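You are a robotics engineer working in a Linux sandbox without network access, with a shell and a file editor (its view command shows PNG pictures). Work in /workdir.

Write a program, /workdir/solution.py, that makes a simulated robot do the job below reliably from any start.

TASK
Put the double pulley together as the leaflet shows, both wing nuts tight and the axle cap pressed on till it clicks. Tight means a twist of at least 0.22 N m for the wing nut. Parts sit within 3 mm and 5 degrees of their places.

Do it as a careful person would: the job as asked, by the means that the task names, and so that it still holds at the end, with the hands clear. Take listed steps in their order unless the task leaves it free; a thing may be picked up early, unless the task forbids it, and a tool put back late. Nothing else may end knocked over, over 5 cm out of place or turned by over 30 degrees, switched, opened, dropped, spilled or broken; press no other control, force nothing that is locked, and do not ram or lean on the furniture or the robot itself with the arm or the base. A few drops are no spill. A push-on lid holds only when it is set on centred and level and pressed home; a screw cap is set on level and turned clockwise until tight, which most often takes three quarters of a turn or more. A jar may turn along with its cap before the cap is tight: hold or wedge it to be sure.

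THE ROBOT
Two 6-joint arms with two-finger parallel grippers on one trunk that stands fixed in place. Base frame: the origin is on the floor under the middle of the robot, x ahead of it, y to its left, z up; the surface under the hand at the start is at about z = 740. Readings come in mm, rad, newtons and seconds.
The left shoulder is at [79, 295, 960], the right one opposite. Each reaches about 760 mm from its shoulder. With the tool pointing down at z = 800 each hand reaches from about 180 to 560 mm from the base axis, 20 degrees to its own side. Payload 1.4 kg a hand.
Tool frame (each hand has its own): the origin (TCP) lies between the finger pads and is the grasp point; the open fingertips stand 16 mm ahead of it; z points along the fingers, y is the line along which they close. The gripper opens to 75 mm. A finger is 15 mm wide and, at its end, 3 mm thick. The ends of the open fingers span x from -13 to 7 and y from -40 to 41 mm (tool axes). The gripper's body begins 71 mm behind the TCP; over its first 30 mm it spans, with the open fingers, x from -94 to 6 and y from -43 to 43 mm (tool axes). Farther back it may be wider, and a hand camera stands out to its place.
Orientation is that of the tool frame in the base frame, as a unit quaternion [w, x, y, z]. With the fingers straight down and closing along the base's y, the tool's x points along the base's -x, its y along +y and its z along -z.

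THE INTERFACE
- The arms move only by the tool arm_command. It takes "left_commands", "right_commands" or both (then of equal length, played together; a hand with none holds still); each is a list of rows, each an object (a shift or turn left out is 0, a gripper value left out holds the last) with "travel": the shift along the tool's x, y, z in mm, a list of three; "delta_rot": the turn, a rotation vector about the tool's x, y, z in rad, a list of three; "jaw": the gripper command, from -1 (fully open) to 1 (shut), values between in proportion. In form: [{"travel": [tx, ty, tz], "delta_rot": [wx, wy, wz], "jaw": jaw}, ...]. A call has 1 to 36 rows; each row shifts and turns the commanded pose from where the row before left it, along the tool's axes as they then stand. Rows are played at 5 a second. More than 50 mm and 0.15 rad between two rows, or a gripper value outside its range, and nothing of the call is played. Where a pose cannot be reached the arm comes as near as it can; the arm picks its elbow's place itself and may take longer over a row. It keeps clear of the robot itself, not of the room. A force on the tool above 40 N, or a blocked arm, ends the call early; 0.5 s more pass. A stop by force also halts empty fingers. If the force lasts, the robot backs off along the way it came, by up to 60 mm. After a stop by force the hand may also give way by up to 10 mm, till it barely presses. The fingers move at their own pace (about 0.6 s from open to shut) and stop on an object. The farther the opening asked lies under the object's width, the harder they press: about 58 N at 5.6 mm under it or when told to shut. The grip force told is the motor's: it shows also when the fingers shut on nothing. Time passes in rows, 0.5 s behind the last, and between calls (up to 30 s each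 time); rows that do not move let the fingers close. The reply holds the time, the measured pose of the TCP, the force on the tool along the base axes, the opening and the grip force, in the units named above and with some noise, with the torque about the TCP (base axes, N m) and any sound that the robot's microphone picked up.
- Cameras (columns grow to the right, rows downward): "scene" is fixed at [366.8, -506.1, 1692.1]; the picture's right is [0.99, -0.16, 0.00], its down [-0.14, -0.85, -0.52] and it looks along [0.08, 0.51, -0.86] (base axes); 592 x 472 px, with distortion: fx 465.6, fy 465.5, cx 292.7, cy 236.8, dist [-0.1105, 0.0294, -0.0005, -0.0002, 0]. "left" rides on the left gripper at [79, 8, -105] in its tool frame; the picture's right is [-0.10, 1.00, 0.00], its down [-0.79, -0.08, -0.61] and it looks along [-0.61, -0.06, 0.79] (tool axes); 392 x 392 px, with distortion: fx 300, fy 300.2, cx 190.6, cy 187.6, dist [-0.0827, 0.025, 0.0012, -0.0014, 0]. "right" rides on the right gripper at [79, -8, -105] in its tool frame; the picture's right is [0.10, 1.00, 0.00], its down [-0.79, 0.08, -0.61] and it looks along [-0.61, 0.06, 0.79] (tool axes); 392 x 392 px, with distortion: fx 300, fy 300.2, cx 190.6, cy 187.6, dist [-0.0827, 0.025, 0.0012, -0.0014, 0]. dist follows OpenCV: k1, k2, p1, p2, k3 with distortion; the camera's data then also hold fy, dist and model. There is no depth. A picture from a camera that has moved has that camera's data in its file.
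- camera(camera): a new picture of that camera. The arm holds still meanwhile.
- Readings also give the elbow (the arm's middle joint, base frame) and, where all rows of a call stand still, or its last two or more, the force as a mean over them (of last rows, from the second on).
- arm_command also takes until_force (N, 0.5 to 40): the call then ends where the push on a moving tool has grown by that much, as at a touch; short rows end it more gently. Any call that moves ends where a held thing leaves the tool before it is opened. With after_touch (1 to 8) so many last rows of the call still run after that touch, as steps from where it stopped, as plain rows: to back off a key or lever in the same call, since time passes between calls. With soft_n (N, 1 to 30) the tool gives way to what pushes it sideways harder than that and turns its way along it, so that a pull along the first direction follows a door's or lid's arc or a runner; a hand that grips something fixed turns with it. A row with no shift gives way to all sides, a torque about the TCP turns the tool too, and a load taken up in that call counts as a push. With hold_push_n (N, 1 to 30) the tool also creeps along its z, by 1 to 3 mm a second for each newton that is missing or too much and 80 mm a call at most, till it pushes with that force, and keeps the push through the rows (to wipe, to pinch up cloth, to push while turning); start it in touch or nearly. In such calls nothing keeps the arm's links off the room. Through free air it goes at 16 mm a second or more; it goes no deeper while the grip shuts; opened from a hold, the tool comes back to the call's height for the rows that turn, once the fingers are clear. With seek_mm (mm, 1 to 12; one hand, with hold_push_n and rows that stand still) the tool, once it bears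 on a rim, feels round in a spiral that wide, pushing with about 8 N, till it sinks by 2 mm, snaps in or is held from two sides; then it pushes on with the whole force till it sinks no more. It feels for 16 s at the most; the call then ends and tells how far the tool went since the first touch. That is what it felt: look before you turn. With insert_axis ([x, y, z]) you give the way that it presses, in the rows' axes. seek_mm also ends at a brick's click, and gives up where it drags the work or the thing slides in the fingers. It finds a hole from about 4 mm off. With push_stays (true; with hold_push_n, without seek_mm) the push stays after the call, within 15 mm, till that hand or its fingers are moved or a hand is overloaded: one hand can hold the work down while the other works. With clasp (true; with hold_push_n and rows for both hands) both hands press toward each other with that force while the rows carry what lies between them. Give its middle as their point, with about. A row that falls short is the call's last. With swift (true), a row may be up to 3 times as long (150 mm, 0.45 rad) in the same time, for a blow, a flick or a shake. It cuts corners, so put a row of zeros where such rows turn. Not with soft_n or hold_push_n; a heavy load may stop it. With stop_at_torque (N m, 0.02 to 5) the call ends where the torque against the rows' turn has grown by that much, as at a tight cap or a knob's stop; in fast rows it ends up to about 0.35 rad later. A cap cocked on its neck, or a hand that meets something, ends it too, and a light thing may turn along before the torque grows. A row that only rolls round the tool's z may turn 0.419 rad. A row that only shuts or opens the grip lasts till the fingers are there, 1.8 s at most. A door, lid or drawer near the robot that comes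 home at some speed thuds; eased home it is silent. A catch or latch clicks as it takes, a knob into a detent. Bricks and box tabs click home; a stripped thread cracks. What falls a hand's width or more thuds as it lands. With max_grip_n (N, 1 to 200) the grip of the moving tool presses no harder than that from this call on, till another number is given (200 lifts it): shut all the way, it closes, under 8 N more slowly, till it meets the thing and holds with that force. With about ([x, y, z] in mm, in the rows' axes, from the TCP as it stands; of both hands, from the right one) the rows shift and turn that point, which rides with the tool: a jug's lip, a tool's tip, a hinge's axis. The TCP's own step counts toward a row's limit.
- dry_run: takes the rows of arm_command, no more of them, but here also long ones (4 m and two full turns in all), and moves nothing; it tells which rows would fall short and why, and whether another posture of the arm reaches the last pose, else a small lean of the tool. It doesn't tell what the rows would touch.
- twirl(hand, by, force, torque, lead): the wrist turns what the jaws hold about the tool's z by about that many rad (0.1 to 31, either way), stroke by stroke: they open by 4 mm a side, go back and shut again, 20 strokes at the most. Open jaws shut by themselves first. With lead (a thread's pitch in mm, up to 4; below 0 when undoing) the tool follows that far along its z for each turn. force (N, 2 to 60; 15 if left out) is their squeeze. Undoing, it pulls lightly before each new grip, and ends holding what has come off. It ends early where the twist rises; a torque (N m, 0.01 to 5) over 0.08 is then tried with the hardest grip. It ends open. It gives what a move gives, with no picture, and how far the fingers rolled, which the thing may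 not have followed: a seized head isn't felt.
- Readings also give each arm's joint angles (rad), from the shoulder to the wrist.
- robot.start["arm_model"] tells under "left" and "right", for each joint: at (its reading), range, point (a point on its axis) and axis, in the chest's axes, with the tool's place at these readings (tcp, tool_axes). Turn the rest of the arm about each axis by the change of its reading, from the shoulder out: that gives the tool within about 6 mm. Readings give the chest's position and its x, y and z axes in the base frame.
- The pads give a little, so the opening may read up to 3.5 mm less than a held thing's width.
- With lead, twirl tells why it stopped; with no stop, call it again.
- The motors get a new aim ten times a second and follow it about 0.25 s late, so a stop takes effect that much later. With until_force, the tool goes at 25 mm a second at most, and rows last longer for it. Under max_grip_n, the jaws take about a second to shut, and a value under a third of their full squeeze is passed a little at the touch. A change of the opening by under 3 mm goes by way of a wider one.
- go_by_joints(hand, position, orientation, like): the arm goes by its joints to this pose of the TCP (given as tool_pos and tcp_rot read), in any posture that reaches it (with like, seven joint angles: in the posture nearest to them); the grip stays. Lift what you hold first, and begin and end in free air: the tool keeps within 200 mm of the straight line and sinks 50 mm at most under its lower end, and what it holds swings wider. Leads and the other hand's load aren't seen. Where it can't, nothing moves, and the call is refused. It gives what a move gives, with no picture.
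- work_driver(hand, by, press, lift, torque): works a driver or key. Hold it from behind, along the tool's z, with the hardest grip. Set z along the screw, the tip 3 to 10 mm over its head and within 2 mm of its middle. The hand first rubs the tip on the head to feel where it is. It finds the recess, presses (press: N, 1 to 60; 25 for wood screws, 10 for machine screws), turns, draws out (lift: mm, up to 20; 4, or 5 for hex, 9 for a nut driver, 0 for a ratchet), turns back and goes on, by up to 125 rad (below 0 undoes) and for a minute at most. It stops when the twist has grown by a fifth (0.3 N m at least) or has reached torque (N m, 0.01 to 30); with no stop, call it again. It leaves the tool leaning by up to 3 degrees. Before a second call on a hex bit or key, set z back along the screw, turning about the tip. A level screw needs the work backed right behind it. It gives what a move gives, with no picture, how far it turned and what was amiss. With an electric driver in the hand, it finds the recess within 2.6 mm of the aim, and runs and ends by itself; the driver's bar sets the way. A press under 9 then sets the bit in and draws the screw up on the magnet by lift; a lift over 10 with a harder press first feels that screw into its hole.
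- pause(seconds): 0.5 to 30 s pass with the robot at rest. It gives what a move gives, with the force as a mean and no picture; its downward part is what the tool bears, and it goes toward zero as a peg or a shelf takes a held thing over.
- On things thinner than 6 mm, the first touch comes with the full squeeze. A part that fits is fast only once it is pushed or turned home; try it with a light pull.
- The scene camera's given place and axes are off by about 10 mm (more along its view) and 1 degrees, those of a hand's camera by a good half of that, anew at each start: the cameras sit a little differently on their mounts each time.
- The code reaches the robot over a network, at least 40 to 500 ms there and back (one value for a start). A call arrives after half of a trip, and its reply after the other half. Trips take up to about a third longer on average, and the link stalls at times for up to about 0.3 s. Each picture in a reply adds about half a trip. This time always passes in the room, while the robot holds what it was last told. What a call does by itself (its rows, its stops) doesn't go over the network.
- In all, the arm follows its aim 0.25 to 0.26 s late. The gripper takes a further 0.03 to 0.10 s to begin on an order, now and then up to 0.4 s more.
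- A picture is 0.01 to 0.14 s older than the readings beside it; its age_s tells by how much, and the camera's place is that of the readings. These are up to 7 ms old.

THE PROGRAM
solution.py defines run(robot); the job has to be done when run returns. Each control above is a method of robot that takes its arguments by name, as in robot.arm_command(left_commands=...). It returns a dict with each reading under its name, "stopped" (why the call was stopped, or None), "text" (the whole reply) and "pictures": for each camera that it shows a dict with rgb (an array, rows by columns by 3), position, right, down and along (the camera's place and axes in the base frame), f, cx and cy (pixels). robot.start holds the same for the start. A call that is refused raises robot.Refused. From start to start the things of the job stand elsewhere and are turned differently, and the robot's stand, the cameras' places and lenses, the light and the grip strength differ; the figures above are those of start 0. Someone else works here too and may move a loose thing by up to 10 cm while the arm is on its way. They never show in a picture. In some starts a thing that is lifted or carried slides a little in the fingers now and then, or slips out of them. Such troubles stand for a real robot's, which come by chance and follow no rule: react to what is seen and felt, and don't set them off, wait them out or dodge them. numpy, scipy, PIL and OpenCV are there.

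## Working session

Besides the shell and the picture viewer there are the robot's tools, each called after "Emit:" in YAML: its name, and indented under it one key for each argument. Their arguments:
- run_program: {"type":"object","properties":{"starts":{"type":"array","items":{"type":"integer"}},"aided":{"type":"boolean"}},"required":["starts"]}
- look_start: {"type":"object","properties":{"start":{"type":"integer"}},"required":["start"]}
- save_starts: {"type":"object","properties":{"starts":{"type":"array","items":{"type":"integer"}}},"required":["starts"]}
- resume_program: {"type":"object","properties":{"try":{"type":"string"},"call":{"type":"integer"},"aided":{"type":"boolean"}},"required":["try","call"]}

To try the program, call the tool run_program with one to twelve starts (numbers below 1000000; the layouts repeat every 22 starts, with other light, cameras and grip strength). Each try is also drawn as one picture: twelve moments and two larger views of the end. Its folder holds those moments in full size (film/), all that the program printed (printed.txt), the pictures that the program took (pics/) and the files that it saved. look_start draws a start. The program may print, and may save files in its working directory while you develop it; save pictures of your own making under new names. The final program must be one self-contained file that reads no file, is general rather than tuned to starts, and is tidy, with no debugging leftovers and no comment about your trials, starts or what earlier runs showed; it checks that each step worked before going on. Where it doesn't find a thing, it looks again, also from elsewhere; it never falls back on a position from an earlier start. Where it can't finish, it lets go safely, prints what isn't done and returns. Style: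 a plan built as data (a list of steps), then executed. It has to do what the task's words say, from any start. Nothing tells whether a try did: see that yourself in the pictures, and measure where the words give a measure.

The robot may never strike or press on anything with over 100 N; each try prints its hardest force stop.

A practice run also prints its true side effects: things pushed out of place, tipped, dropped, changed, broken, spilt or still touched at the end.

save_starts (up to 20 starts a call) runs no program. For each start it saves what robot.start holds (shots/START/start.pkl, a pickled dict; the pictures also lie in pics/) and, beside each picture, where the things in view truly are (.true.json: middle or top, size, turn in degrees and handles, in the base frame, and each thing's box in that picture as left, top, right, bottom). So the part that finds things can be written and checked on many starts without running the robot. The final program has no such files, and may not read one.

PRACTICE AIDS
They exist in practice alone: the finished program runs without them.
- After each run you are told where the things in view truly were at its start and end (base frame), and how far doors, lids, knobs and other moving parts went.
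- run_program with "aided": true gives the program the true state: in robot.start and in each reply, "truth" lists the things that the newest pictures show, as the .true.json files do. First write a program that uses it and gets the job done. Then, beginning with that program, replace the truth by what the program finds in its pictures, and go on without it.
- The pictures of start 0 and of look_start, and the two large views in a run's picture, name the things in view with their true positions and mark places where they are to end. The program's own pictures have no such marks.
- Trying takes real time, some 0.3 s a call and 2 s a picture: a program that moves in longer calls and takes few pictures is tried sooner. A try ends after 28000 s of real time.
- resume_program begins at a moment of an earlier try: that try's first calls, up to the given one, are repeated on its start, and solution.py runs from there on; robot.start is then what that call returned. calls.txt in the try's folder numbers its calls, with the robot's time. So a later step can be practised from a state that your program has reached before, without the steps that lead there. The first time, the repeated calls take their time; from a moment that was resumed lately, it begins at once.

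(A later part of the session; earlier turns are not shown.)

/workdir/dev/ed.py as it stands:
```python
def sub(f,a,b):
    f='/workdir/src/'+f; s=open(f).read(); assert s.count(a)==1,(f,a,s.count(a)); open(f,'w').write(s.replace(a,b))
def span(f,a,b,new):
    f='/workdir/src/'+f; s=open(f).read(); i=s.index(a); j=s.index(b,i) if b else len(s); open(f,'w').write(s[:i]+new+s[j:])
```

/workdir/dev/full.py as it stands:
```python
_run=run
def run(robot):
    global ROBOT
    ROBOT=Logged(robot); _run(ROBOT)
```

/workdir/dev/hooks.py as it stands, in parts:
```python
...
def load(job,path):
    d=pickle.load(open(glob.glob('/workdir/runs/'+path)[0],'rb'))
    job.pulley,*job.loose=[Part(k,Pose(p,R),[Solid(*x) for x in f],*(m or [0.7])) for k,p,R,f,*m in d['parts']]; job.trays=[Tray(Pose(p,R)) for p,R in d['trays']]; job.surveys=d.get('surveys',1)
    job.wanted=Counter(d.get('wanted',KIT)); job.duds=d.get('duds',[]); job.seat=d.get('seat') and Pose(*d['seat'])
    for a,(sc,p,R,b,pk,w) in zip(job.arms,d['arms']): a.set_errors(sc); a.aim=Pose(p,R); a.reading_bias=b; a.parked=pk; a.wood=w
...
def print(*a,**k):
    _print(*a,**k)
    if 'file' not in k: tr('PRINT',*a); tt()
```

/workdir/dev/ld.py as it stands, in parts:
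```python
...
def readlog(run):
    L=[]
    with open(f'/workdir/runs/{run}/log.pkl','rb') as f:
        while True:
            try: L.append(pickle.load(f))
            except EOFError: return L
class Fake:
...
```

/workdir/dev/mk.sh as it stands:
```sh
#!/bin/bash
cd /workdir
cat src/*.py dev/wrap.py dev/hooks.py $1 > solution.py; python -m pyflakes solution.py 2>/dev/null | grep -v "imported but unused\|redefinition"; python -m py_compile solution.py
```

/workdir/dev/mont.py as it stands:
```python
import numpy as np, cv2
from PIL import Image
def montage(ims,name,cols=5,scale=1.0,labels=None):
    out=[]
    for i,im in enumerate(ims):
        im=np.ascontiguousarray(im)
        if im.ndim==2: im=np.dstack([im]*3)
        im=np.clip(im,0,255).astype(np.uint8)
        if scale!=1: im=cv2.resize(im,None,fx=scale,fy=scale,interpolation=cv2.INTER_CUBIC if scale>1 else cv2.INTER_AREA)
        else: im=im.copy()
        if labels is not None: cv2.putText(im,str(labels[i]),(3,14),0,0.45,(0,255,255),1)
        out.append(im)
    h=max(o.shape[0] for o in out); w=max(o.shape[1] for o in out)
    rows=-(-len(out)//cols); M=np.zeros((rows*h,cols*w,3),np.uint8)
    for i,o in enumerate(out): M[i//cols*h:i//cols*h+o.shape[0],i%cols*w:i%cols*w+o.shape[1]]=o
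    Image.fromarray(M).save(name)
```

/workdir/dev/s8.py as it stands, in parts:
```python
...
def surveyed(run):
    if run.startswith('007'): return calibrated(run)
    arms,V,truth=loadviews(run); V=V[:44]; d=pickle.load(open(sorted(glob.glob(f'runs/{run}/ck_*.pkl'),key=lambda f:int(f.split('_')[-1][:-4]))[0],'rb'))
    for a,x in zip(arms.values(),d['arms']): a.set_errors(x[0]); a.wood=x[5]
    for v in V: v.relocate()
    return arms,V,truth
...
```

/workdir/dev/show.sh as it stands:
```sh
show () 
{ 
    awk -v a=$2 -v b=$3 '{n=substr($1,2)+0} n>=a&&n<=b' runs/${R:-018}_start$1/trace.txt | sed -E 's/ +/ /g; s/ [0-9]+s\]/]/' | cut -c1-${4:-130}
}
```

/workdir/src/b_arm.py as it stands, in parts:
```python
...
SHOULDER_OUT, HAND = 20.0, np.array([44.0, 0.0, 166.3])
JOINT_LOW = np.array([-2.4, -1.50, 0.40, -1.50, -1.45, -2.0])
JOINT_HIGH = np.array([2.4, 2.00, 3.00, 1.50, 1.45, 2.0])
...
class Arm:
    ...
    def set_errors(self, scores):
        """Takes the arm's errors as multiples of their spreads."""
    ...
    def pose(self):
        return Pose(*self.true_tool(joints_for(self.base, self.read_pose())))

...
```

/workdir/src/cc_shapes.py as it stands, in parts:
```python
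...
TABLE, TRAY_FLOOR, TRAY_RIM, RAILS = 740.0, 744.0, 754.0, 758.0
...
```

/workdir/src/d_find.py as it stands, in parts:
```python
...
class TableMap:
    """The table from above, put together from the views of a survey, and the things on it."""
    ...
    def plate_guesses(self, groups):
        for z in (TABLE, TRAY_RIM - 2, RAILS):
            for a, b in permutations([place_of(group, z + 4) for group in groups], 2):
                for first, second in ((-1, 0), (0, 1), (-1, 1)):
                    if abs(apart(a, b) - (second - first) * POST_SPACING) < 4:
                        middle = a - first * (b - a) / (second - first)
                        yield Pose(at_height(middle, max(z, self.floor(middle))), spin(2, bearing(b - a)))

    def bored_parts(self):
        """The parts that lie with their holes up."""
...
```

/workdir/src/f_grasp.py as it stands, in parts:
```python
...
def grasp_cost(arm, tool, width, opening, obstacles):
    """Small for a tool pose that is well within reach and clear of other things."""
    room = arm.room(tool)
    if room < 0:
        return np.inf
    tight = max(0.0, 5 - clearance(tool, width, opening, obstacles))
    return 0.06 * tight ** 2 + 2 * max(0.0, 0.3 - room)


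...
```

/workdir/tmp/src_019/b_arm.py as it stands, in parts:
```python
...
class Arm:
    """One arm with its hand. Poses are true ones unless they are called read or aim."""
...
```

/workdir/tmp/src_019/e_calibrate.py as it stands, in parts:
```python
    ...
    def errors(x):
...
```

```bash
cd /workdir; python - <<'E'
exec(open('dev/ed.py').read())
sub('b_arm.py','JOINT_LOW = np.array([-2.4, -1.50, 0.40,','JOINT_LOW = np.array([-2.4, -1.50, 0.45,')
sub('f_grasp.py','2 * max(0.0, 0.3 - room)','2.5 * max(0.0, 0.22 - room)')
sub('d_find.py','for z in (TABLE, TRAY_RIM - 2, RAILS):','for z in (TABLE, TRAY_RIM, RAILS):')
E
sed -i 's/line_up.,.find_post.,.slide_down.,.free_hands.)/line_up'"'"','"'"'find_post'"'"','"'"'slide_down'"'"','"'"'free_hands'"'"')/' dev/hooks.py; grep -n "^traced" dev/hooks.py; cat dev/wrap.py | cut -c1-200; cat dev/sum.py | cut -c1-250
cat > dev/w6.py <<'E'
exec(open('/workdir/dev/s8.py').read().split("if __name__")[0])
for run in sys.argv[1:]:
    arms,V,truth=surveyed(run); T=TableMap(V[:44])
    print(run,[(p.kind,p.pose.p.round(1),round(p.merit,2)) for p in T.bored_parts() if 'plate' in p.kind])
E
python dev/w6.py 019_start{0,2,7,9,15,16} & python dev/w6.py 019_start{18,19,20,21,26,34}; wait
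```

```text
51:traced(Handling,'pick_up','put_down','line_up','find_post','slide_down','free_hands')
52:traced(Assembly,'hold_ring','wring')


# ---- development wrapper
import pickle, time, os, sys, traceback
np.set_printoptions(precision=2, suppress=True, linewidth=220)
class Logged:
    def __init__(s, robot):
        s.r = robot; s.start = robot.start; s.Refused = robot.Refused; s.n = 0
        s.f = open('log.pkl', 'wb'); pickle.dump(('start', None, robot.start), s.f); s.truth = robot.start.get('truth'); s.time = 0
    def __getattr__(s, name):
        def call(**k):
            r = getattr(s.r, name)(**k); s.n += 1; s.truth = r.get('truth', s.truth); s.time = r.get('time', s.time)
            pickle.dump((name, k, r), s.f); s.f.flush(); return r
        return call
import sys,glob,re
for d in sorted(glob.glob(f'/workdir/runs/{sys.argv[1]}_*'),key=lambda d:int(d.split('start')[-1])):
    T=open(d+'/trace.txt').read().split('\n'); taps=[]; real=''
    for l in T:
        if '] find_post' in l: taps.append(0)
        if '] line_up' in l and taps: taps[-1]+=1
        m=re.search(r'real (\d+)',l); real=m.group(1) if m else real
    print('==',d.split('/')[-1],T[-2][:14],'real',real,'taps',*taps,'| heard',*[re.sub(r".*heard: ([a-z, ]+).*",r'\1',l) for l in T if 'heard' in l])
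    for l in T:
        if 'PRINT' in l: print('   ',l[:210].replace('PRINT ',''))
    p=open(d+'/printed.txt').read()
    if 'Traceback' in p: print(p[-500:])
019_start0 [('eye plate', array([449.6, 448.2, 758. ]), np.float64(0.92)), ('cheek plate', array([553.2, 432.9, 758. ]), np.float64(0.92))]
019_start2 [('eye plate', array([433. , 437.3, 758. ]), np.float64(0.71)), ('cheek plate', array([538.5, 438.4, 758. ]), np.float64(0.88))]
019_start7 [('eye plate', array([488., 374., 758.]), np.float64(0.88)), ('cheek plate', array([593.1, 379. , 758. ]), np.float64(0.92))]
019_start9 [('eye plate', array([436.6, 293.9, 758. ]), np.float64(0.88)), ('cheek plate', array([541.8, 288.1, 758. ]), np.float64(0.99))]
019_start15 [('eye plate', array([433.7, 261.8, 758. ]), np.float64(0.86)), ('cheek plate', array([537.9, 246.7, 758. ]), np.float64(0.89))]
019_start16 [('eye plate', array([459.5, 301.5, 758. ]), np.float64(0.69)), ('cheek plate', array([559. , 335.1, 758. ]), np.float64(0.94))]
019_start18 [('eye plate', array([455.1, 373.5, 758. ]), np.float64(0.7)), ('cheek plate', array([559.4, 390.3, 758. ]), np.float64(0.89))]
019_start19 [('eye plate', array([460.9, 223.9, 758. ]), np.float64(0.84)), ('cheek plate', array([565.2, 210. , 758. ]), np.float64(0.9))]
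019_start20 [('eye plate', array([425.8, 189.1, 758. ]), np.float64(0.88)), ('cheek plate', array([530.7, 179.2, 758. ]), np.float64(0.88))]
019_start21 [('eye plate', array([454.1, 275.4, 758. ]), np.float64(0.91)), ('cheek plate', array([559.5, 281.2, 758. ]), np.float64(0.96))]
019_start26 [('eye plate', array([471.9, 312.2, 758. ]), np.float64(0.79)), ('cheek plate', array([572.7, 341.9, 758. ]), np.float64(0.9))]
019_start34 [('eye plate', array([508.4, 401. , 758. ]), np.float64(0.86)), ('cheek plate', array([606.2, 363.3, 758. ]), np.float64(0.91))]
```

```bash
cd /workdir; sed -i "s/^traced(Assembly,'hold_ring','wring')/traced(Assembly,'hold_ring','wring'); traced(Arm,'feel_round')/" dev/hooks.py; dev/mk.sh dev/full.py; rm -rf tmp/src_023; cp -r src tmp/src_023; df -h /workdir | tail -1
```

```text
/dev/vda        252G  7.4G   74G  10% /
```

Emit:
run_program:
  starts: [44,45,47,49,50,52,54,55,56,57,58,61]
  aided: true

```text
start 44: the program ran to its end; ended at 1189 s after 779 calls; force stops 0; side effects: none; picture: runs/023_start44/film.png
truly, at the start (base frame, mm): pulley frame middle [412.0, 30.0, 766.0], turned -177.0 degrees; pulley wheel middle [523.0, -76.0, 750.0], turned 42.0 degrees; cheek plate middle [552.0, 434.0, 760.0], turned -102.0 degrees; eye plate middle [450.0, 457.0, 760.0], turned -102.0 degrees; brass spacer middle [403.0, -255.0, 751.0], turned 84.0 degrees; brass spacer middle [536.0, 76.0, 747.0], turned -2.0 degrees; pulley wheel middle [436.0, -58.0, 750.0], turned -102.0 degrees; brass spacer middle [727.0, -213.0, 747.0], turned 64.0 degrees; brass spacer middle [429.0, -331.0, 747.0], turned -45.0 degrees; wing nut middle [522.0, 9.0, 750.0], turned -27.0 degrees; wing nut middle [420.0, -130.0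, 754.0], turned -161.0 degrees; axle cap middle [585.0, 237.0, 747.0], turned -179.0 degrees; plate tray middle [503.0, 441.0, 749.0], turned -102.0 degrees; wheel tray middle [518.0, -147.0, 747.0], turned -90.0 degrees
truly, at the end (base frame, mm): pulley frame middle [299.0, 1.0, 766.0], turned -89.0 degrees; pulley wheel middle [493.0, -56.0, 750.0], turned 50.0 degrees; cheek plate middle [552.0, 434.0, 760.0], turned -102.0 degrees; eye plate middle [299.0, -7.0, 760.0], turned 91.0 degrees; brass spacer middle [727.0, -213.0, 747.0], turned 64.0 degrees; brass spacer middle [300.0, -50.0, 769.0], turned -43.0 degrees; wing nut middle [522.0, 9.0, 750.0], turned -27.0 degrees; wing nut middle [403.0, -126.0, 754.0], turned -153.0 degrees; axle cap middle [585.0, 237.0, 747.0], turned -179.0 degrees; plate tray middle [503.0, 441.0, 749.0], turned -102.0 degrees
Trying to put the lower wheel on the axle: the wheel is not where it was.
Trying to put an upper spacer on the second post: the right arm was stopped in row 26 (right hand): the arm was blocked; the commanded pose is now the measured one.
Trying to put an upper spacer on the second post: the right arm was stopped in row 28 (right hand): the arm was blocked; the commanded pose is now the measured one.
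Trying to put an upper spacer on the second post: the spacer is not where it was.
Trying to put an upper spacer on the second post: the right arm was stopped in row 27 (right hand): the arm was blocked; the commanded pose is now the measured one.
Trying to put an upper spacer on the second post: the right arm was stopped in row 27 (right hand): the arm was blocked; the commanded pose is now the measured one.
Not done: put an upper spacer on the second post; put the upper wheel on the axle; lay the cheek plate on; start a wing nut on the first post; start a wing nut on the second post; tighten the first wing nut; tighten the second wing nut; set the cap on the axle; press the cap till it clicks.

start 45: the program ran to its end; ended at 1285 s after 706 calls; force stops 0; side effects: none; picture: runs/023_start45/film.png
truly, at the start (base frame, mm): pulley frame middle [430.0, 90.0, 766.0], turned -16.0 degrees; pulley wheel middle [360.0, -68.0, 746.0], turned 76.0 degrees; cheek plate middle [566.0, 341.0, 760.0], turned -69.0 degrees; eye plate middle [467.0, 305.0, 760.0], turned -69.0 degrees; brass spacer middle [426.0, -8.0, 747.0], turned -149.0 degrees; brass spacer middle [526.0, -82.0, 747.0], turned 0.0 degrees; pulley wheel middle [468.0, -173.0, 750.0], turned 87.0 degrees; brass spacer middle [419.0, -83.0, 747.0], turned 114.0 degrees; brass spacer middle [404.0, -260.0, 751.0], turned -174.0 degrees; wing nut middle [632.0, -41.0, 750.0], turned -44.0 degrees; wing nut middle [507.0, -399.0, 750.0], turned 8.0 degrees; axle cap middle [570.0, -182.0, 751.0], turned -141.0 degrees; plate tray middle [521.0, 320.0, 749.0], turned -69.0 degrees; wheel tray middle [518.0, -247.0, 747.0], turned -90.0 degrees
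truly, at the end (base frame, mm): pulley frame middle [298.0, 0.0, 766.0], turned -91.0 degrees; cheek plate middle [298.0, 0.0, 778.0], turned -91.0 degrees; eye plate middle [298.0, 7.0, 760.0], turned -90.0 degrees; wing nut middle [297.0, -50.0, 790.0], turned -132.0 degrees; wing nut middle [298.0, 50.0, 790.0], turned -39.0 degrees; axle cap middle [298.0, 0.0, 789.0], turned -71.0 degrees; plate tray middle [521.0, 320.0, 749.0], turned -69.0 degrees; wheel tray middle [521.0, -249.0, 747.0], turned -90.0 degrees; blue tray middle [413.0, 833.0, 755.0], turned -90.0 degrees
Trying to put a lower spacer on the second post: the spacer is not where it was.
The pulley is put together, its wing nuts are tight and its cap has clicked.

start 47: the program ran to its end; ended at 1368 s after 735 calls; force stops 0; side effects: none; picture: runs/023_start47/film.png
truly, at the start (base frame, mm): pulley frame middle [449.0, -83.0, 766.0], turned -1.0 degrees; pulley wheel middle [585.0, -316.0, 750.0], turned -71.0 degrees; cheek plate middle [538.0, 224.0, 760.0], turned -79.0 degrees; eye plate middle [435.0, 205.0, 760.0], turned -79.0 degrees; brass spacer middle [565.0, -512.0, 747.0], turned 127.0 degrees; brass spacer middle [678.0, -333.0, 747.0], turned -179.0 degrees; pulley wheel middle [577.0, -412.0, 750.0], turned 154.0 degrees; brass spacer middle [462.0, -250.0, 751.0], turned -96.0 degrees; brass spacer middle [373.0, -184.0, 747.0], turned -9.0 degrees; wing nut middle [665.0, 1.0, 750.0], turned 60.0 degrees; axle cap middle [616.0, -510.0, 747.0], turned 4.0 degrees; plate tray middle [490.0, 210.0, 749.0], turned -79.0 degrees; wheel tray middle [516.0, -342.0, 747.0], turned -89.0 degrees
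truly, at the end (base frame, mm): pulley frame middle [299.0, 4.0, 766.0], turned 89.0 degrees; pulley wheel middle [299.0, 4.0, 750.0], turned 138.0 degrees; cheek plate middle [299.0, 4.0, 778.0], turned -91.0 degrees; eye plate middle [299.0, -3.0, 760.0], turned 89.0 degrees; pulley wheel middle [299.0, 4.0, 768.0], turned -97.0 degrees; wing nut middle [300.0, 54.0, 790.0], turned -29.0 degrees; wing nut middle [298.0, -46.0, 790.0], turned 146.0 degrees; axle cap middle [299.0, 4.0, 788.0], turned 26.0 degrees; blue tray middle [413.0, 733.0, 755.0], turned -90.0 degrees; wheel tray middle [515.0, -342.0, 747.0], turned -89.0 degrees; plate tray middle [490.0, 210.0, 749.0], turned -79.0 degrees
Trying to put a lower spacer on the first post: the spacer is not where it was.
The pulley is put together, its wing nuts are tight and its cap has clicked.

start 49: the program ran to its end; ended at 1279 s after 713 calls; force stops 0; side effects: none; picture: runs/023_start49/film.png
truly, at the start (base frame, mm): pulley frame middle [357.0, 177.0, 766.0], turned -5.0 degrees; pulley wheel middle [643.0, 194.0, 746.0], turned -97.0 degrees; cheek plate middle [535.0, 404.0, 760.0], turned -78.0 degrees; eye plate middle [432.0, 383.0, 760.0], turned -78.0 degrees; brass spacer middle [539.0, -246.0, 751.0], turned 13.0 degrees; brass spacer middle [645.0, 8.0, 747.0], turned 102.0 degrees; pulley wheel middle [481.0, 73.0, 746.0], turned 120.0 degrees; brass spacer middle [678.0, -139.0, 747.0], turned -64.0 degrees; wing nut middle [334.0, 14.0, 750.0], turned 49.0 degrees; wing nut middle [465.0, -160.0, 754.0], turned 106.0 degrees; axle cap middle [525.0, -316.0, 747.0], turned -52.0 degrees; plate tray middle [487.0, 389.0, 749.0], turned -78.0 degrees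; wheel tray middle [518.0, -147.0, 747.0], turned -90.0 degrees
truly, at the end (base frame, mm): pulley frame middle [297.0, 1.0, 766.0], turned -96.0 degrees; pulley wheel middle [297.0, 1.0, 768.0], turned -91.0 degrees; cheek plate middle [297.0, 1.0, 778.0], turned -96.0 degrees; eye plate middle [298.0, 8.0, 760.0], turned -95.0 degrees; pulley wheel middle [297.0, 1.0, 750.0], turned 35.0 degrees; wing nut middle [303.0, 51.0, 790.0], turned -30.0 degrees; wing nut middle [292.0, -49.0, 790.0], turned -39.0 degrees; axle cap middle [297.0, 1.0, 788.0], turned -58.0 degrees; plate tray middle [487.0, 389.0, 749.0], turned -78.0 degrees
Trying to start a wing nut on the first post: the frame is not where it was.
The pulley is put together, its wing nuts are tight and its cap has clicked.

start 50: the program ran to its end; ended at 1293 s after 640 calls; force stops 0; side effects: none; picture: runs/023_start50/film.png
truly, at the start (base frame, mm): pulley frame middle [529.0, 136.0, 766.0], turned -19.0 degrees; pulley wheel middle [586.0, -205.0, 750.0], turned 91.0 degrees; cheek plate middle [558.0, 383.0, 760.0], turned -92.0 degrees; eye plate middle [453.0, 388.0, 760.0], turned -92.0 degrees; brass spacer middle [649.0, 27.0, 747.0], turned -43.0 degrees; brass spacer middle [640.0, 73.0, 747.0], turned 71.0 degrees; pulley wheel middle [410.0, 33.0, 746.0], turned 35.0 degrees; brass spacer middle [482.0, -407.0, 747.0], turned -122.0 degrees; brass spacer middle [684.0, -167.0, 747.0], turned 0.0 degrees; wing nut middle [359.0, 212.0, 750.0], turned -170.0 degrees; wing nut middle [441.0, -60.0, 750.0], turned -175.0 degrees; axle cap middle [696.0, -256.0, 747.0], turned 81.0 degrees; plate tray middle [508.0, 381.0, 749.0], turned -92.0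 degrees; wheel tray middle [498.0, -215.0, 747.0], turned -87.0 degrees
truly, at the end (base frame, mm): pulley frame middle [300.0, -1.0, 766.0], turned -94.0 degrees; cheek plate middle [300.0, -1.0, 778.0], turned -93.0 degrees; eye plate middle [301.0, 6.0, 760.0], turned -93.0 degrees; wing nut middle [297.0, -51.0, 790.0], turned 23.0 degrees; wing nut middle [304.0, 49.0, 790.0], turned 150.0 degrees; axle cap middle [300.0, -1.0, 788.0], turned 108.0 degrees; plate tray middle [508.0, 381.0, 749.0], turned -92.0 degrees; wheel tray middle [498.0, -215.0, 747.0], turned -87.0 degrees
The pulley is put together, its wing nuts are tight and its cap has clicked.

start 52: the program ran to its end; ended at 1106 s after 614 calls; force stops 0; side effects: none; picture: runs/023_start52/film.png
truly, at the start (base frame, mm): pulley frame middle [417.0, 67.0, 766.0], turned 76.0 degrees; pulley wheel middle [344.0, -113.0, 746.0], turned 167.0 degrees; cheek plate middle [548.0, 334.0, 760.0], turned -76.0 degrees; eye plate middle [446.0, 309.0, 760.0], turned -76.0 degrees; brass spacer middle [502.0, 3.0, 747.0], turned 69.0 degrees; brass spacer middle [510.0, -81.0, 747.0], turned -130.0 degrees; pulley wheel middle [617.0, -347.0, 750.0], turned 134.0 degrees; brass spacer middle [328.0, 20.0, 747.0], turned 29.0 degrees; brass spacer middle [512.0, -243.0, 751.0], turned -40.0 degrees; wing nut middle [518.0, 60.0, 750.0], turned 168.0 degrees; wing nut middle [332.0, -240.0, 750.0], turned -115.0 degrees; axle cap middle [429.0, -327.0, 751.0], turned -128.0 degrees; plate tray middle [501.0, 317.0, 749.0], turned -76.0 degrees; wheel tray middle [537.0, -286.0, 747.0], turned -82.0 degrees
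truly, at the end (base frame, mm): pulley frame middle [300.0, -2.0, 766.0], turned 82.0 degrees; pulley wheel middle [300.0, -2.0, 750.0], turned -160.0 degrees; cheek plate middle [300.0, -2.0, 778.0], turned -98.0 degrees; eye plate middle [301.0, 5.0, 760.0], turned -97.0 degrees; brass spacer middle [307.0, 48.0, 769.0], turned -78.0 degrees; pulley wheel middle [300.0, -2.0, 768.0], turned 166.0 degrees; wing nut middle [307.0, 48.0, 790.0], turned 54.0 degrees; wing nut middle [294.0, -51.0, 790.0], turned 120.0 degrees; axle cap middle [300.0, -2.0, 788.0], turned -144.0 degrees; plate tray middle [501.0, 317.0, 749.0], turned -76.0 degrees; wheel tray middle [538.0, -281.0, 747.0], turned -83.0 degrees
The pulley is put together, its wing nuts are tight and its cap has clicked.

start 54: the program ran to its end; ended at 1421 s after 696 calls; force stops 0; side effects: none; picture: runs/023_start54/film.png
truly, at the start (base frame, mm): pulley frame middle [613.0, -49.0, 766.0], turned 54.0 degrees; pulley wheel middle [350.0, -198.0, 746.0], turned -4.0 degrees; cheek plate middle [561.0, 195.0, 760.0], turned -104.0 degrees; eye plate middle [460.0, 222.0, 760.0], turned -104.0 degrees; brass spacer middle [704.0, -475.0, 747.0], turned 147.0 degrees; brass spacer middle [406.0, -312.0, 751.0], turned 68.0 degrees; pulley wheel middle [446.0, -186.0, 746.0], turned 16.0 degrees; brass spacer middle [563.0, -177.0, 747.0], turned 157.0 degrees; brass spacer middle [627.0, -182.0, 747.0], turned -86.0 degrees; wing nut middle [489.0, -46.0, 750.0], turned 148.0 degrees; wing nut middle [431.0, -40.0, 750.0], turned 113.0 degrees; axle cap middle [411.0, -529.0, 747.0], turned -48.0 degrees; plate tray middle [512.0, 203.0, 749.0], turned -104.0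 degrees; wheel tray middle [518.0, -347.0, 747.0], turned -90.0 degrees
truly, at the end (base frame, mm): pulley frame middle [303.0, 0.0, 766.0], turned 88.0 degrees; cheek plate middle [303.0, 0.0, 778.0], turned 88.0 degrees; eye plate middle [303.0, -8.0, 760.0], turned 88.0 degrees; wing nut middle [305.0, 50.0, 790.0], turned 129.0 degrees; wing nut middle [301.0, -50.0, 790.0], turned -34.0 degrees; axle cap middle [303.0, 0.0, 788.0], turned -19.0 degrees; wheel tray middle [518.0, -347.0, 747.0], turned -90.0 degrees; plate tray middle [512.0, 203.0, 749.0], turned -104.0 degrees
Trying to put the upper wheel on the axle: it slipped out of the right hand.
The pulley is put together, its wing nuts are tight and its cap has clicked.

start 55: the program ran to its end; ended at 1612 s after 871 calls; force stops 0; side effects: none; picture: runs/023_start55/film.png
truly, at the start (base frame, mm): pulley frame middle [655.0, -128.0, 766.0], turned 97.0 degrees; pulley wheel middle [563.0, -26.0, 746.0], turned 5.0 degrees; cheek plate middle [539.0, 230.0, 760.0], turned -84.0 degrees; eye plate middle [435.0, 221.0, 760.0], turned -84.0 degrees; brass spacer middle [333.0, -125.0, 747.0], turned 134.0 degrees; brass spacer middle [537.0, -116.0, 747.0], turned -107.0 degrees; pulley wheel middle [499.0, -268.0, 750.0], turned -49.0 degrees; brass spacer middle [412.0, -434.0, 751.0], turned 104.0 degrees; brass spacer middle [484.0, -152.0, 747.0], turned -55.0 degrees; wing nut middle [406.0, -102.0, 750.0], turned 83.0 degrees; wing nut middle [409.0, -214.0, 750.0], turned -25.0 degrees; axle cap middle [556.0, -175.0, 747.0], turned -80.0 degrees; plate tray middle [490.0, 221.0, 749.0], turned -84.0 degrees; wheel tray middle [503.0, -354.0, 747.0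], turned -88.0 degrees
truly, at the end (base frame, mm): pulley frame middle [297.0, 1.0, 766.0], turned 92.0 degrees; pulley wheel middle [297.0, 1.0, 768.0], turned -23.0 degrees; cheek plate middle [297.0, 1.0, 778.0], turned 92.0 degrees; eye plate middle [297.0, -7.0, 760.0], turned 92.0 degrees; pulley wheel middle [297.0, 2.0, 750.0], turned 91.0 degrees; wing nut middle [298.0, -49.0, 790.0], turned -35.0 degrees; wing nut middle [296.0, 51.0, 790.0], turned -41.0 degrees; axle cap middle [297.0, 1.0, 789.0], turned 13.0 degrees; wheel tray middle [502.0, -354.0, 747.0], turned -88.0 degrees; blue tray middle [413.0, 733.0, 755.0], turned -90.0 degrees; plate tray middle [490.0, 221.0, 749.0], turned -84.0 degrees
Trying to stand the frame between the arms: it slipped out of the right hand.
Trying to put the upper wheel on the axle: no wheel is to be seen.
The pulley is put together, its wing nuts are tight and its cap has clicked.

start 56: the program ran to its end; ended at 1310 s after 646 calls; force stops 0; side effects: none; picture: runs/023_start56/film.png
truly, at the start (base frame, mm): pulley frame middle [410.0, 89.0, 766.0], turned 55.0 degrees; pulley wheel middle [574.0, 152.0, 746.0], turned 90.0 degrees; cheek plate middle [607.0, 364.0, 760.0], turned -114.0 degrees; eye plate middle [512.0, 408.0, 760.0], turned -114.0 degrees; brass spacer middle [732.0, -155.0, 747.0], turned -143.0 degrees; brass spacer middle [444.0, -350.0, 747.0], turned -27.0 degrees; pulley wheel middle [656.0, -43.0, 746.0], turned 81.0 degrees; brass spacer middle [652.0, 66.0, 747.0], turned -160.0 degrees; brass spacer middle [580.0, 98.0, 747.0], turned -78.0 degrees; wing nut middle [515.0, -303.0, 754.0], turned -180.0 degrees; wing nut middle [544.0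, -168.0, 754.0], turned 174.0 degrees; axle cap middle [543.0, -357.0, 747.0], turned 68.0 degrees; plate tray middle [560.0, 380.0, 749.0], turned -114.0 degrees
truly, at the end (base frame, mm): pulley frame middle [303.0, -4.0, 766.0], turned 87.0 degrees; pulley wheel middle [302.0, -4.0, 750.0], turned 96.0 degrees; cheek plate middle [303.0, -5.0, 778.0], turned 87.0 degrees; eye plate middle [302.0, -12.0, 760.0], turned 87.0 degrees; brass spacer middle [305.0, 45.0, 769.0], turned -160.0 degrees; pulley wheel middle [302.0, -4.0, 768.0], turned 16.0 degrees; brass spacer middle [306.0, 45.0, 751.0], turned -143.0 degrees; wing nut middle [306.0, 46.0, 790.0], turned 143.0 degrees; wing nut middle [300.0, -54.0, 790.0], turned 153.0 degrees; axle cap middle [303.0, -4.0, 788.0], turned 116.0 degrees; plate tray middle [560.0, 380.0, 749.0], turned -114.0 degrees
The pulley is put together, its wing nuts are tight and its cap has clicked.

start 57: the program ran to its end; ended at 1314 s after 722 calls; force stops 0; side effects: none; picture: runs/023_start57/film.png
truly, at the start (base frame, mm): pulley frame middle [621.0, -10.0, 766.0], turned 12.0 degrees; pulley wheel middle [304.0, -400.0, 746.0], turned 45.0 degrees; cheek plate middle [549.0, 202.0, 760.0], turned -88.0 degrees; eye plate middle [444.0, 199.0, 760.0], turned -88.0 degrees; brass spacer middle [606.0, -427.0, 751.0], turned 139.0 degrees; brass spacer middle [444.0, -395.0, 751.0], turned 35.0 degrees; pulley wheel middle [517.0, -438.0, 750.0], turned -78.0 degrees; brass spacer middle [670.0, -234.0, 747.0], turned -101.0 degrees; brass spacer middle [428.0, -190.0, 747.0], turned 141.0 degrees; wing nut middle [460.0, -447.0, 754.0], turned -86.0 degrees; wing nut middle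 [613.0, -184.0, 750.0], turned 116.0 degrees; axle cap middle [429.0, -315.0, 751.0], turned 68.0 degrees; plate tray middle [499.0, 196.0, 749.0], turned -88.0 degrees; wheel tray middle [518.0, -347.0, 747.0], turned -90.0 degrees
truly, at the end (base frame, mm): pulley frame middle [304.0, 2.0, 766.0], turned 84.0 degrees; pulley wheel middle [304.0, 2.0, 750.0], turned 141.0 degrees; cheek plate middle [304.0, 2.0, 778.0], turned 84.0 degrees; eye plate middle [304.0, 9.0, 760.0], turned -95.0 degrees; pulley wheel middle [303.0, 2.0, 768.0], turned -154.0 degrees; wing nut middle [309.0, 52.0, 790.0], turned -55.0 degrees; wing nut middle [299.0, -48.0, 790.0], turned 135.0 degrees; axle cap middle [304.0, 2.0, 788.0], turned 61.0 degrees; wheel tray middle [521.0, -348.0, 747.0], turned -89.0 degrees; plate tray middle [499.0, 196.0, 749.0], turned -88.0 degrees
Trying to put the lower wheel on the axle: the wheel is not where it was.
The pulley is put together, its wing nuts are tight and its cap has clicked.

start 58: the program ran to its end; ended at 1297 s after 623 calls; force stops 0; side effects: none; picture: runs/023_start58/film.png
truly, at the start (base frame, mm): pulley frame middle [357.0, -109.0, 766.0], turned -176.0 degrees; pulley wheel middle [509.0, -370.0, 750.0], turned -50.0 degrees; cheek plate middle [535.0, 248.0, 760.0], turned -94.0 degrees; eye plate middle [430.0, 256.0, 760.0], turned -94.0 degrees; brass spacer middle [642.0, -150.0, 747.0], turned -81.0 degrees; brass spacer middle [642.0, -52.0, 747.0], turned -51.0 degrees; pulley wheel middle [433.0, -352.0, 750.0], turned -96.0 degrees; brass spacer middle [591.0, -44.0, 747.0], turned 26.0 degrees; brass spacer middle [617.0, -416.0, 751.0], turned -99.0 degrees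; wing nut middle [542.0, 20.0, 750.0], turned -110.0 degrees; wing nut middle [524.0, -218.0, 750.0], turned -164.0 degrees; axle cap middle [499.0, -9.0, 747.0], turned -21.0 degrees; wheel tray middle [520.0, -392.0, 747.0], turned -105.0 degrees; plate tray middle [484.0, 247.0, 749.0], turned -94.0 degrees
truly, at the end (base frame, mm): pulley frame middle [302.0, 2.0, 766.0], turned -91.0 degrees; pulley wheel middle [302.0, 2.0, 768.0], turned -42.0 degrees; cheek plate middle [302.0, 2.0, 778.0], turned 89.0 degrees; eye plate middle [302.0, 9.0, 760.0], turned -91.0 degrees; pulley wheel middle [302.0, 2.0, 750.0], turned -18.0 degrees; brass spacer middle [301.0, -48.0, 769.0], turned -91.0 degrees; wing nut middle [304.0, 52.0, 790.0], turned 159.0 degrees; wing nut middle [301.0, -48.0, 790.0], turned 132.0 degrees; axle cap middle [302.0, 2.0, 789.0], turned 48.0 degrees; wheel tray middle [521.0, -391.0, 747.0], turned -105.0 degrees; blue tray middle [413.0, 733.0, 755.0], turned -90.0 degrees; plate tray middle [485.0, 247.0, 749.0], turned -94.0 degrees
The pulley is put together, its wing nuts are tight and its cap has clicked.

start 61: the program ran to its end; ended at 1182 s after 661 calls; force stops 0; side effects: none; picture: runs/023_start61/film.png
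truly, at the start (base frame, mm): pulley frame middle [336.0, 63.0, 766.0], turned 6.0 degrees; pulley wheel middle [617.0, -182.0, 750.0], turned 54.0 degrees; cheek plate middle [555.0, 325.0, 760.0], turned -88.0 degrees; eye plate middle [450.0, 323.0, 760.0], turned -88.0 degrees; brass spacer middle [471.0, -42.0, 747.0], turned 133.0 degrees; brass spacer middle [458.0, 2.0, 747.0], turned -44.0 degrees; pulley wheel middle [363.0, -69.0, 746.0], turned 159.0 degrees; brass spacer middle [721.0, -197.0, 747.0], turned -108.0 degrees; brass spacer middle [556.0, -36.0, 747.0], turned -102.0 degrees; wing nut middle [476.0, 84.0, 750.0], turned -147.0 degrees; wing nut middle [450.0, -225.0, 754.0], turned 91.0 degrees; axle cap middle [676.0, -354.0, 747.0], turned -163.0 degrees; plate tray middle [505.0, 320.0, 749.0], turned -88.0 degrees; wheel tray middle [518.0, -247.0, 747.0], turned -90.0 degrees
truly, at the end (base frame, mm): pulley frame middle [304.0, -4.0, 766.0], turned 87.0 degrees; cheek plate middle [304.0, -5.0, 778.0], turned 87.0 degrees; eye plate middle [304.0, 3.0, 760.0], turned -92.0 degrees; wing nut middle [301.0, -54.0, 790.0], turned 31.0 degrees; wing nut middle [306.0, 46.0, 790.0], turned -43.0 degrees; axle cap middle [304.0, -4.0, 789.0], turned -155.0 degrees; plate tray middle [505.0, 320.0, 749.0], turned -88.0 degrees; wheel tray middle [519.0, -247.0, 747.0], turned -90.0 degrees; blue tray middle [413.0, 833.0, 755.0], turned -90.0 degrees
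The pulley is put together, its wing nuts are tight and its cap has clicked.
```

```bash
cd /workdir; python dev/sum.py 023
```

```text
== 023_start44 [779 1189s] TR real 1761 taps 2 1 1 1 1 | heard
    [204 335s] Trying to put the lower wheel on the axle: the wheel is not where it was.
    [385 615s] Trying to put an upper spacer on the second post: the right arm was stopped in row 26 (right hand): the arm was blocked; the commanded pose is now the measured one.
    [482 756s] Trying to put an upper spacer on the second post: the right arm was stopped in row 28 (right hand): the arm was blocked; the commanded pose is now the measured one.
    [580 896s] Trying to put an upper spacer on the second post: the spacer is not where it was.
    [676 1036s] Trying to put an upper spacer on the second post: the right arm was stopped in row 27 (right hand): the arm was blocked; the commanded pose is now the measured one.
    [774 1177s] Trying to put an upper spacer on the second post: the right arm was stopped in row 27 (right hand): the arm was blocked; the commanded pose is now the measured one.
    [779 1189s] Not done: put an upper spacer on the second post; put the upper wheel on the axle; lay the cheek plate on; start a wing nut on the first post; start a wing nut on the second post; tighten the 
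== 023_start45 [706 1284s] TR real 3182 taps 1 2 1 1 1 1 2 1 1 1 1 | heard snap
    [159 272s] Trying to put a lower spacer on the second post: the spacer is not where it was.
    [706 1284s] The pulley is put together, its wing nuts are tight and its cap has clicked.
== 023_start47 [735 1368s] TR real 3233 taps 1 1 1 1 1 1 1 1 2 2 1 | heard snap
    [111 193s] Trying to put a lower spacer on the first post: the spacer is not where it was.
    [735 1368s] The pulley is put together, its wing nuts are tight and its cap has clicked.
== 023_start49 [713 1279s] TR real 3147 taps 1 1 1 1 1 1 1 1 1 1 1 | heard snap
    [417 679s] Trying to start a wing nut on the first post: the frame is not where it was.
    [713 1279s] The pulley is put together, its wing nuts are tight and its cap has clicked.
== 023_start50 [640 1293s] TR real 3084 taps 1 1 1 1 1 1 1 1 1 1 1 | heard snap
    [640 1293s] The pulley is put together, its wing nuts are tight and its cap has clicked.
== 023_start52 [614 1106s] TR real 2741 taps 1 2 1 1 1 1 1 1 1 1 1 | heard snap
    [614 1106s] The pulley is put together, its wing nuts are tight and its cap has clicked.
== 023_start54 [696 1421s] TR real 3433 taps 1 1 1 1 1 1 0 1 1 1 2 1 | heard snap
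    [301 558s] Trying to put the upper wheel on the axle: it slipped out of the right hand.
    [696 1421s] The pulley is put together, its wing nuts are tight and its cap has clicked.
== 023_start55 [871 1612s] TR real 3737 taps 1 1 1 1 2 1 1 1 1 5 1 | heard snap
    [118 204s] Trying to stand the frame between the arms: it slipped out of the right hand.
    [415 702s] Trying to put the upper wheel on the axle: no wheel is to be seen.
    [871 1612s] The pulley is put together, its wing nuts are tight and its cap has clicked.
== 023_start56 [646 1310s] TR real 3100 taps 1 1 1 1 1 1 1 1 1 1 1 | heard snap
    [646 1310s] The pulley is put together, its wing nuts are tight and its cap has clicked.
== 023_start57 [722 1314s] TR real 3132 taps 1 1 1 1 1 1 1 1 1 1 1 | heard snap
    [166 274s] Trying to put the lower wheel on the axle: the wheel is not where it was.
    [722 1314s] The pulley is put together, its wing nuts are tight and its cap has clicked.
== 023_start58 [623 1297s] TR real 3134 taps 1 1 1 1 1 1 1 1 1 1 1 | heard snap
    [623 1297s] The pulley is put together, its wing nuts are tight and its cap has clicked.
== 023_start61 [661 1182s] TR real 3041 taps 1 1 1 1 2 1 1 1 1 1 1 | heard snap
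    [661 1182s] The pulley is put together, its wing nuts are tight and its cap has clicked.
```

```bash
cd /workdir; export R=023; . dev/show.sh; show 44 383 387 170 | grep -v "TRUTH\|PRINT\|CHECK";  show 44 480 482 170 | grep -v "TRUTH\|PRINT\|CHECK\|SURV"; show 44 576 580 150 | grep -v "TRUTH\|PRINT\|CHECK\|SURV"; grep "pick_up.*lean 5" runs/023_start*/trace.txt | cut -c1-120; python - <<'E'
exec(open('/workdir/dev/ld.py').read())
L=readlog('023_start44'); print(L[385][2]['text'][:900]); ck=pickle.load(open('runs/023_start44/ck_90.pkl','rb')) if os.path.exists('runs/023_start44/ck_90.pkl') else None
a=Arm(Fake(L[0][2]),'right'); a.set_errors(ck['arms'][1][0]); print(a.true_base.p,np.degrees(a.errors['zero']))
E
```

```text
[383] fit frame [297.29 1.61 739. ] 91.3 d [-0.95 0.99 -1. ] 0.5 s=0.58 
[383] sits s=0.71
[383] STEP put an upper spacer on the second post
[383] pick_up spacer right held [ 7.84 0. 14.35] lean 51 cost 3.80
[384] r rise 4 [295.11 -52.52 847.78] h-3.8 lag [-2.03 -1.3 -2.05] F [-2.4 -1.3 0.2] Mz -0.02 w 27.7 
[385] r fly 26 [ 723.84 -209.64 805.72] h-2.3 lag [0. 0. 0.] F [ 3.1 -0.2 0.5] Mz -0.02 w 33.6 stopped in row 26 (right hand): the arm was blocked; the commanded pose is 
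[385] free_hands
[386] r relax 2 [ 721.55 -210.33 800.87] h-2.4 lag [-2.5 -0.7 -4.7] F [ 3. -0.7 -0.5] Mz 0.02 w 33.6 
[387] r free_hands 2 [ 720.79 -210.32 799.77] h-2.4 lag [-3.3 -0.7 -5.8] F [-0.1 -0.7 0. ] Mz -0.05 w 45.6 
[480] pick_up spacer right held [ 7.84 0. 14.35] lean 51 cost 3.90
[482] r fly 28 [ 713.01 -216.84 772.39] h-3.0 lag [0. 0. 0.] F [ 4.1 -0.7 -0.4] Mz 0.0 w 34.7 stopped in row 28 (right hand): the arm was blocked; the commanded pose is n
[482] free_hands
[576] r survey 7 [ 346.24 -441.74 900.5 ] h-111.1 lag [-1.17 -1.18 0.48] F [ 2.3 -1.1 0. ] Mz 0.0 w 74.5 
[577] pick_up spacer right held [ 7.84 0. 14.35] lean 51 cost 3.78
[579] r fly 26 [ 725.04 -211.98 807.78] h-2.5 lag [ 7.98 1.44 20.04] F [1.4 0.1 1.4] Mz 0.01 w 34.7 
[580] fit spacer [ 719.45 -212.91 740. ] 0.0 d [-4.57 0.7 0. ] 0.0 s=0.16 
[580] fit spacer [ 712.59 -227.37 740. ] 0.0 d [-0.18 0.36 0. ] 0.0 s=0.18 WIDE
[580] free_hands
runs/023_start44/trace.txt:[383 606s] pick_up spacer right held [ 7.84  0.   14.35] lean 51 cost 3.80
runs/023_start44/trace.txt:[480 738s] pick_up spacer right held [ 7.84  0.   14.35] lean 51 cost 3.90
runs/023_start44/trace.txt:[577 879s] pick_up spacer right held [ 7.84  0.   14.35] lean 51 cost 3.78
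runs/023_start44/trace.txt:[674 1018s] pick_up spacer right held [ 7.84  0.   14.35] lean 51 cost 3.86
runs/023_start44/trace.txt:[772 1159s] pick_up spacer right held [ 7.84  0.   14.35] lean 51 cost 3.90
runs/023_start47/trace.txt:[489 822s] pick_up wing nut right held [ 7.84  0.   14.35] lean 51 cost 3.72
runs/023_start56/trace.txt:[289 509s] pick_up spacer right held [ 7.84  0.   14.35] lean 51 cost 3.46
time: 614.6
left_tool_pos: [246.9, 500.1, 918.5]
left_tcp_rot: [0.009, -0.411, 0.911, 0.028]
left_force: [0.6, 0.3, -0.4]
left_moment: [-0.02, -0.01, -0.02]
left_width: 75.0
left_gripper_force: 0.1
left_joint angles: [-0.799, 0.168, 0.0, 1.885, 1.054, 1.616, 0.047]
left_elbow: [105.1, 345.9, 1220.2]
right_tool_pos: [733.2, -210.8, 789.2]
right_tcp_rot: [0.405, 0.03, 0.914, 0.002]
right_force: [3.1, -0.2, 0.5]
right_moment: [0.0, 0.06, -0.02]
right_width: 33.6
right_gripper_force: 0.0
right_joint angles: [0.154, 1.407, 0.0, 0.48, 0.428, 1.703, 0.161]
right_elbow: [336.9, -256.9, 1003.0]
right joints allow a turn about the tool's z of: [1.92, -2.269]
chest position: [0.2, -0.1, 960.0]
chest axes: [[1.0, 0.0, 0.0], [0.0, 1.0, 0.0], [0.0, 0.0, 1.0]]
stops so far: 1
stopped in row 26 (right hand): the arm was blocked; the commanded pose is now the measured one
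[  35.21 -294.65  957.37] [-0.27 -0.26 -0.4  -4.6  -0.28 -1.79]
```

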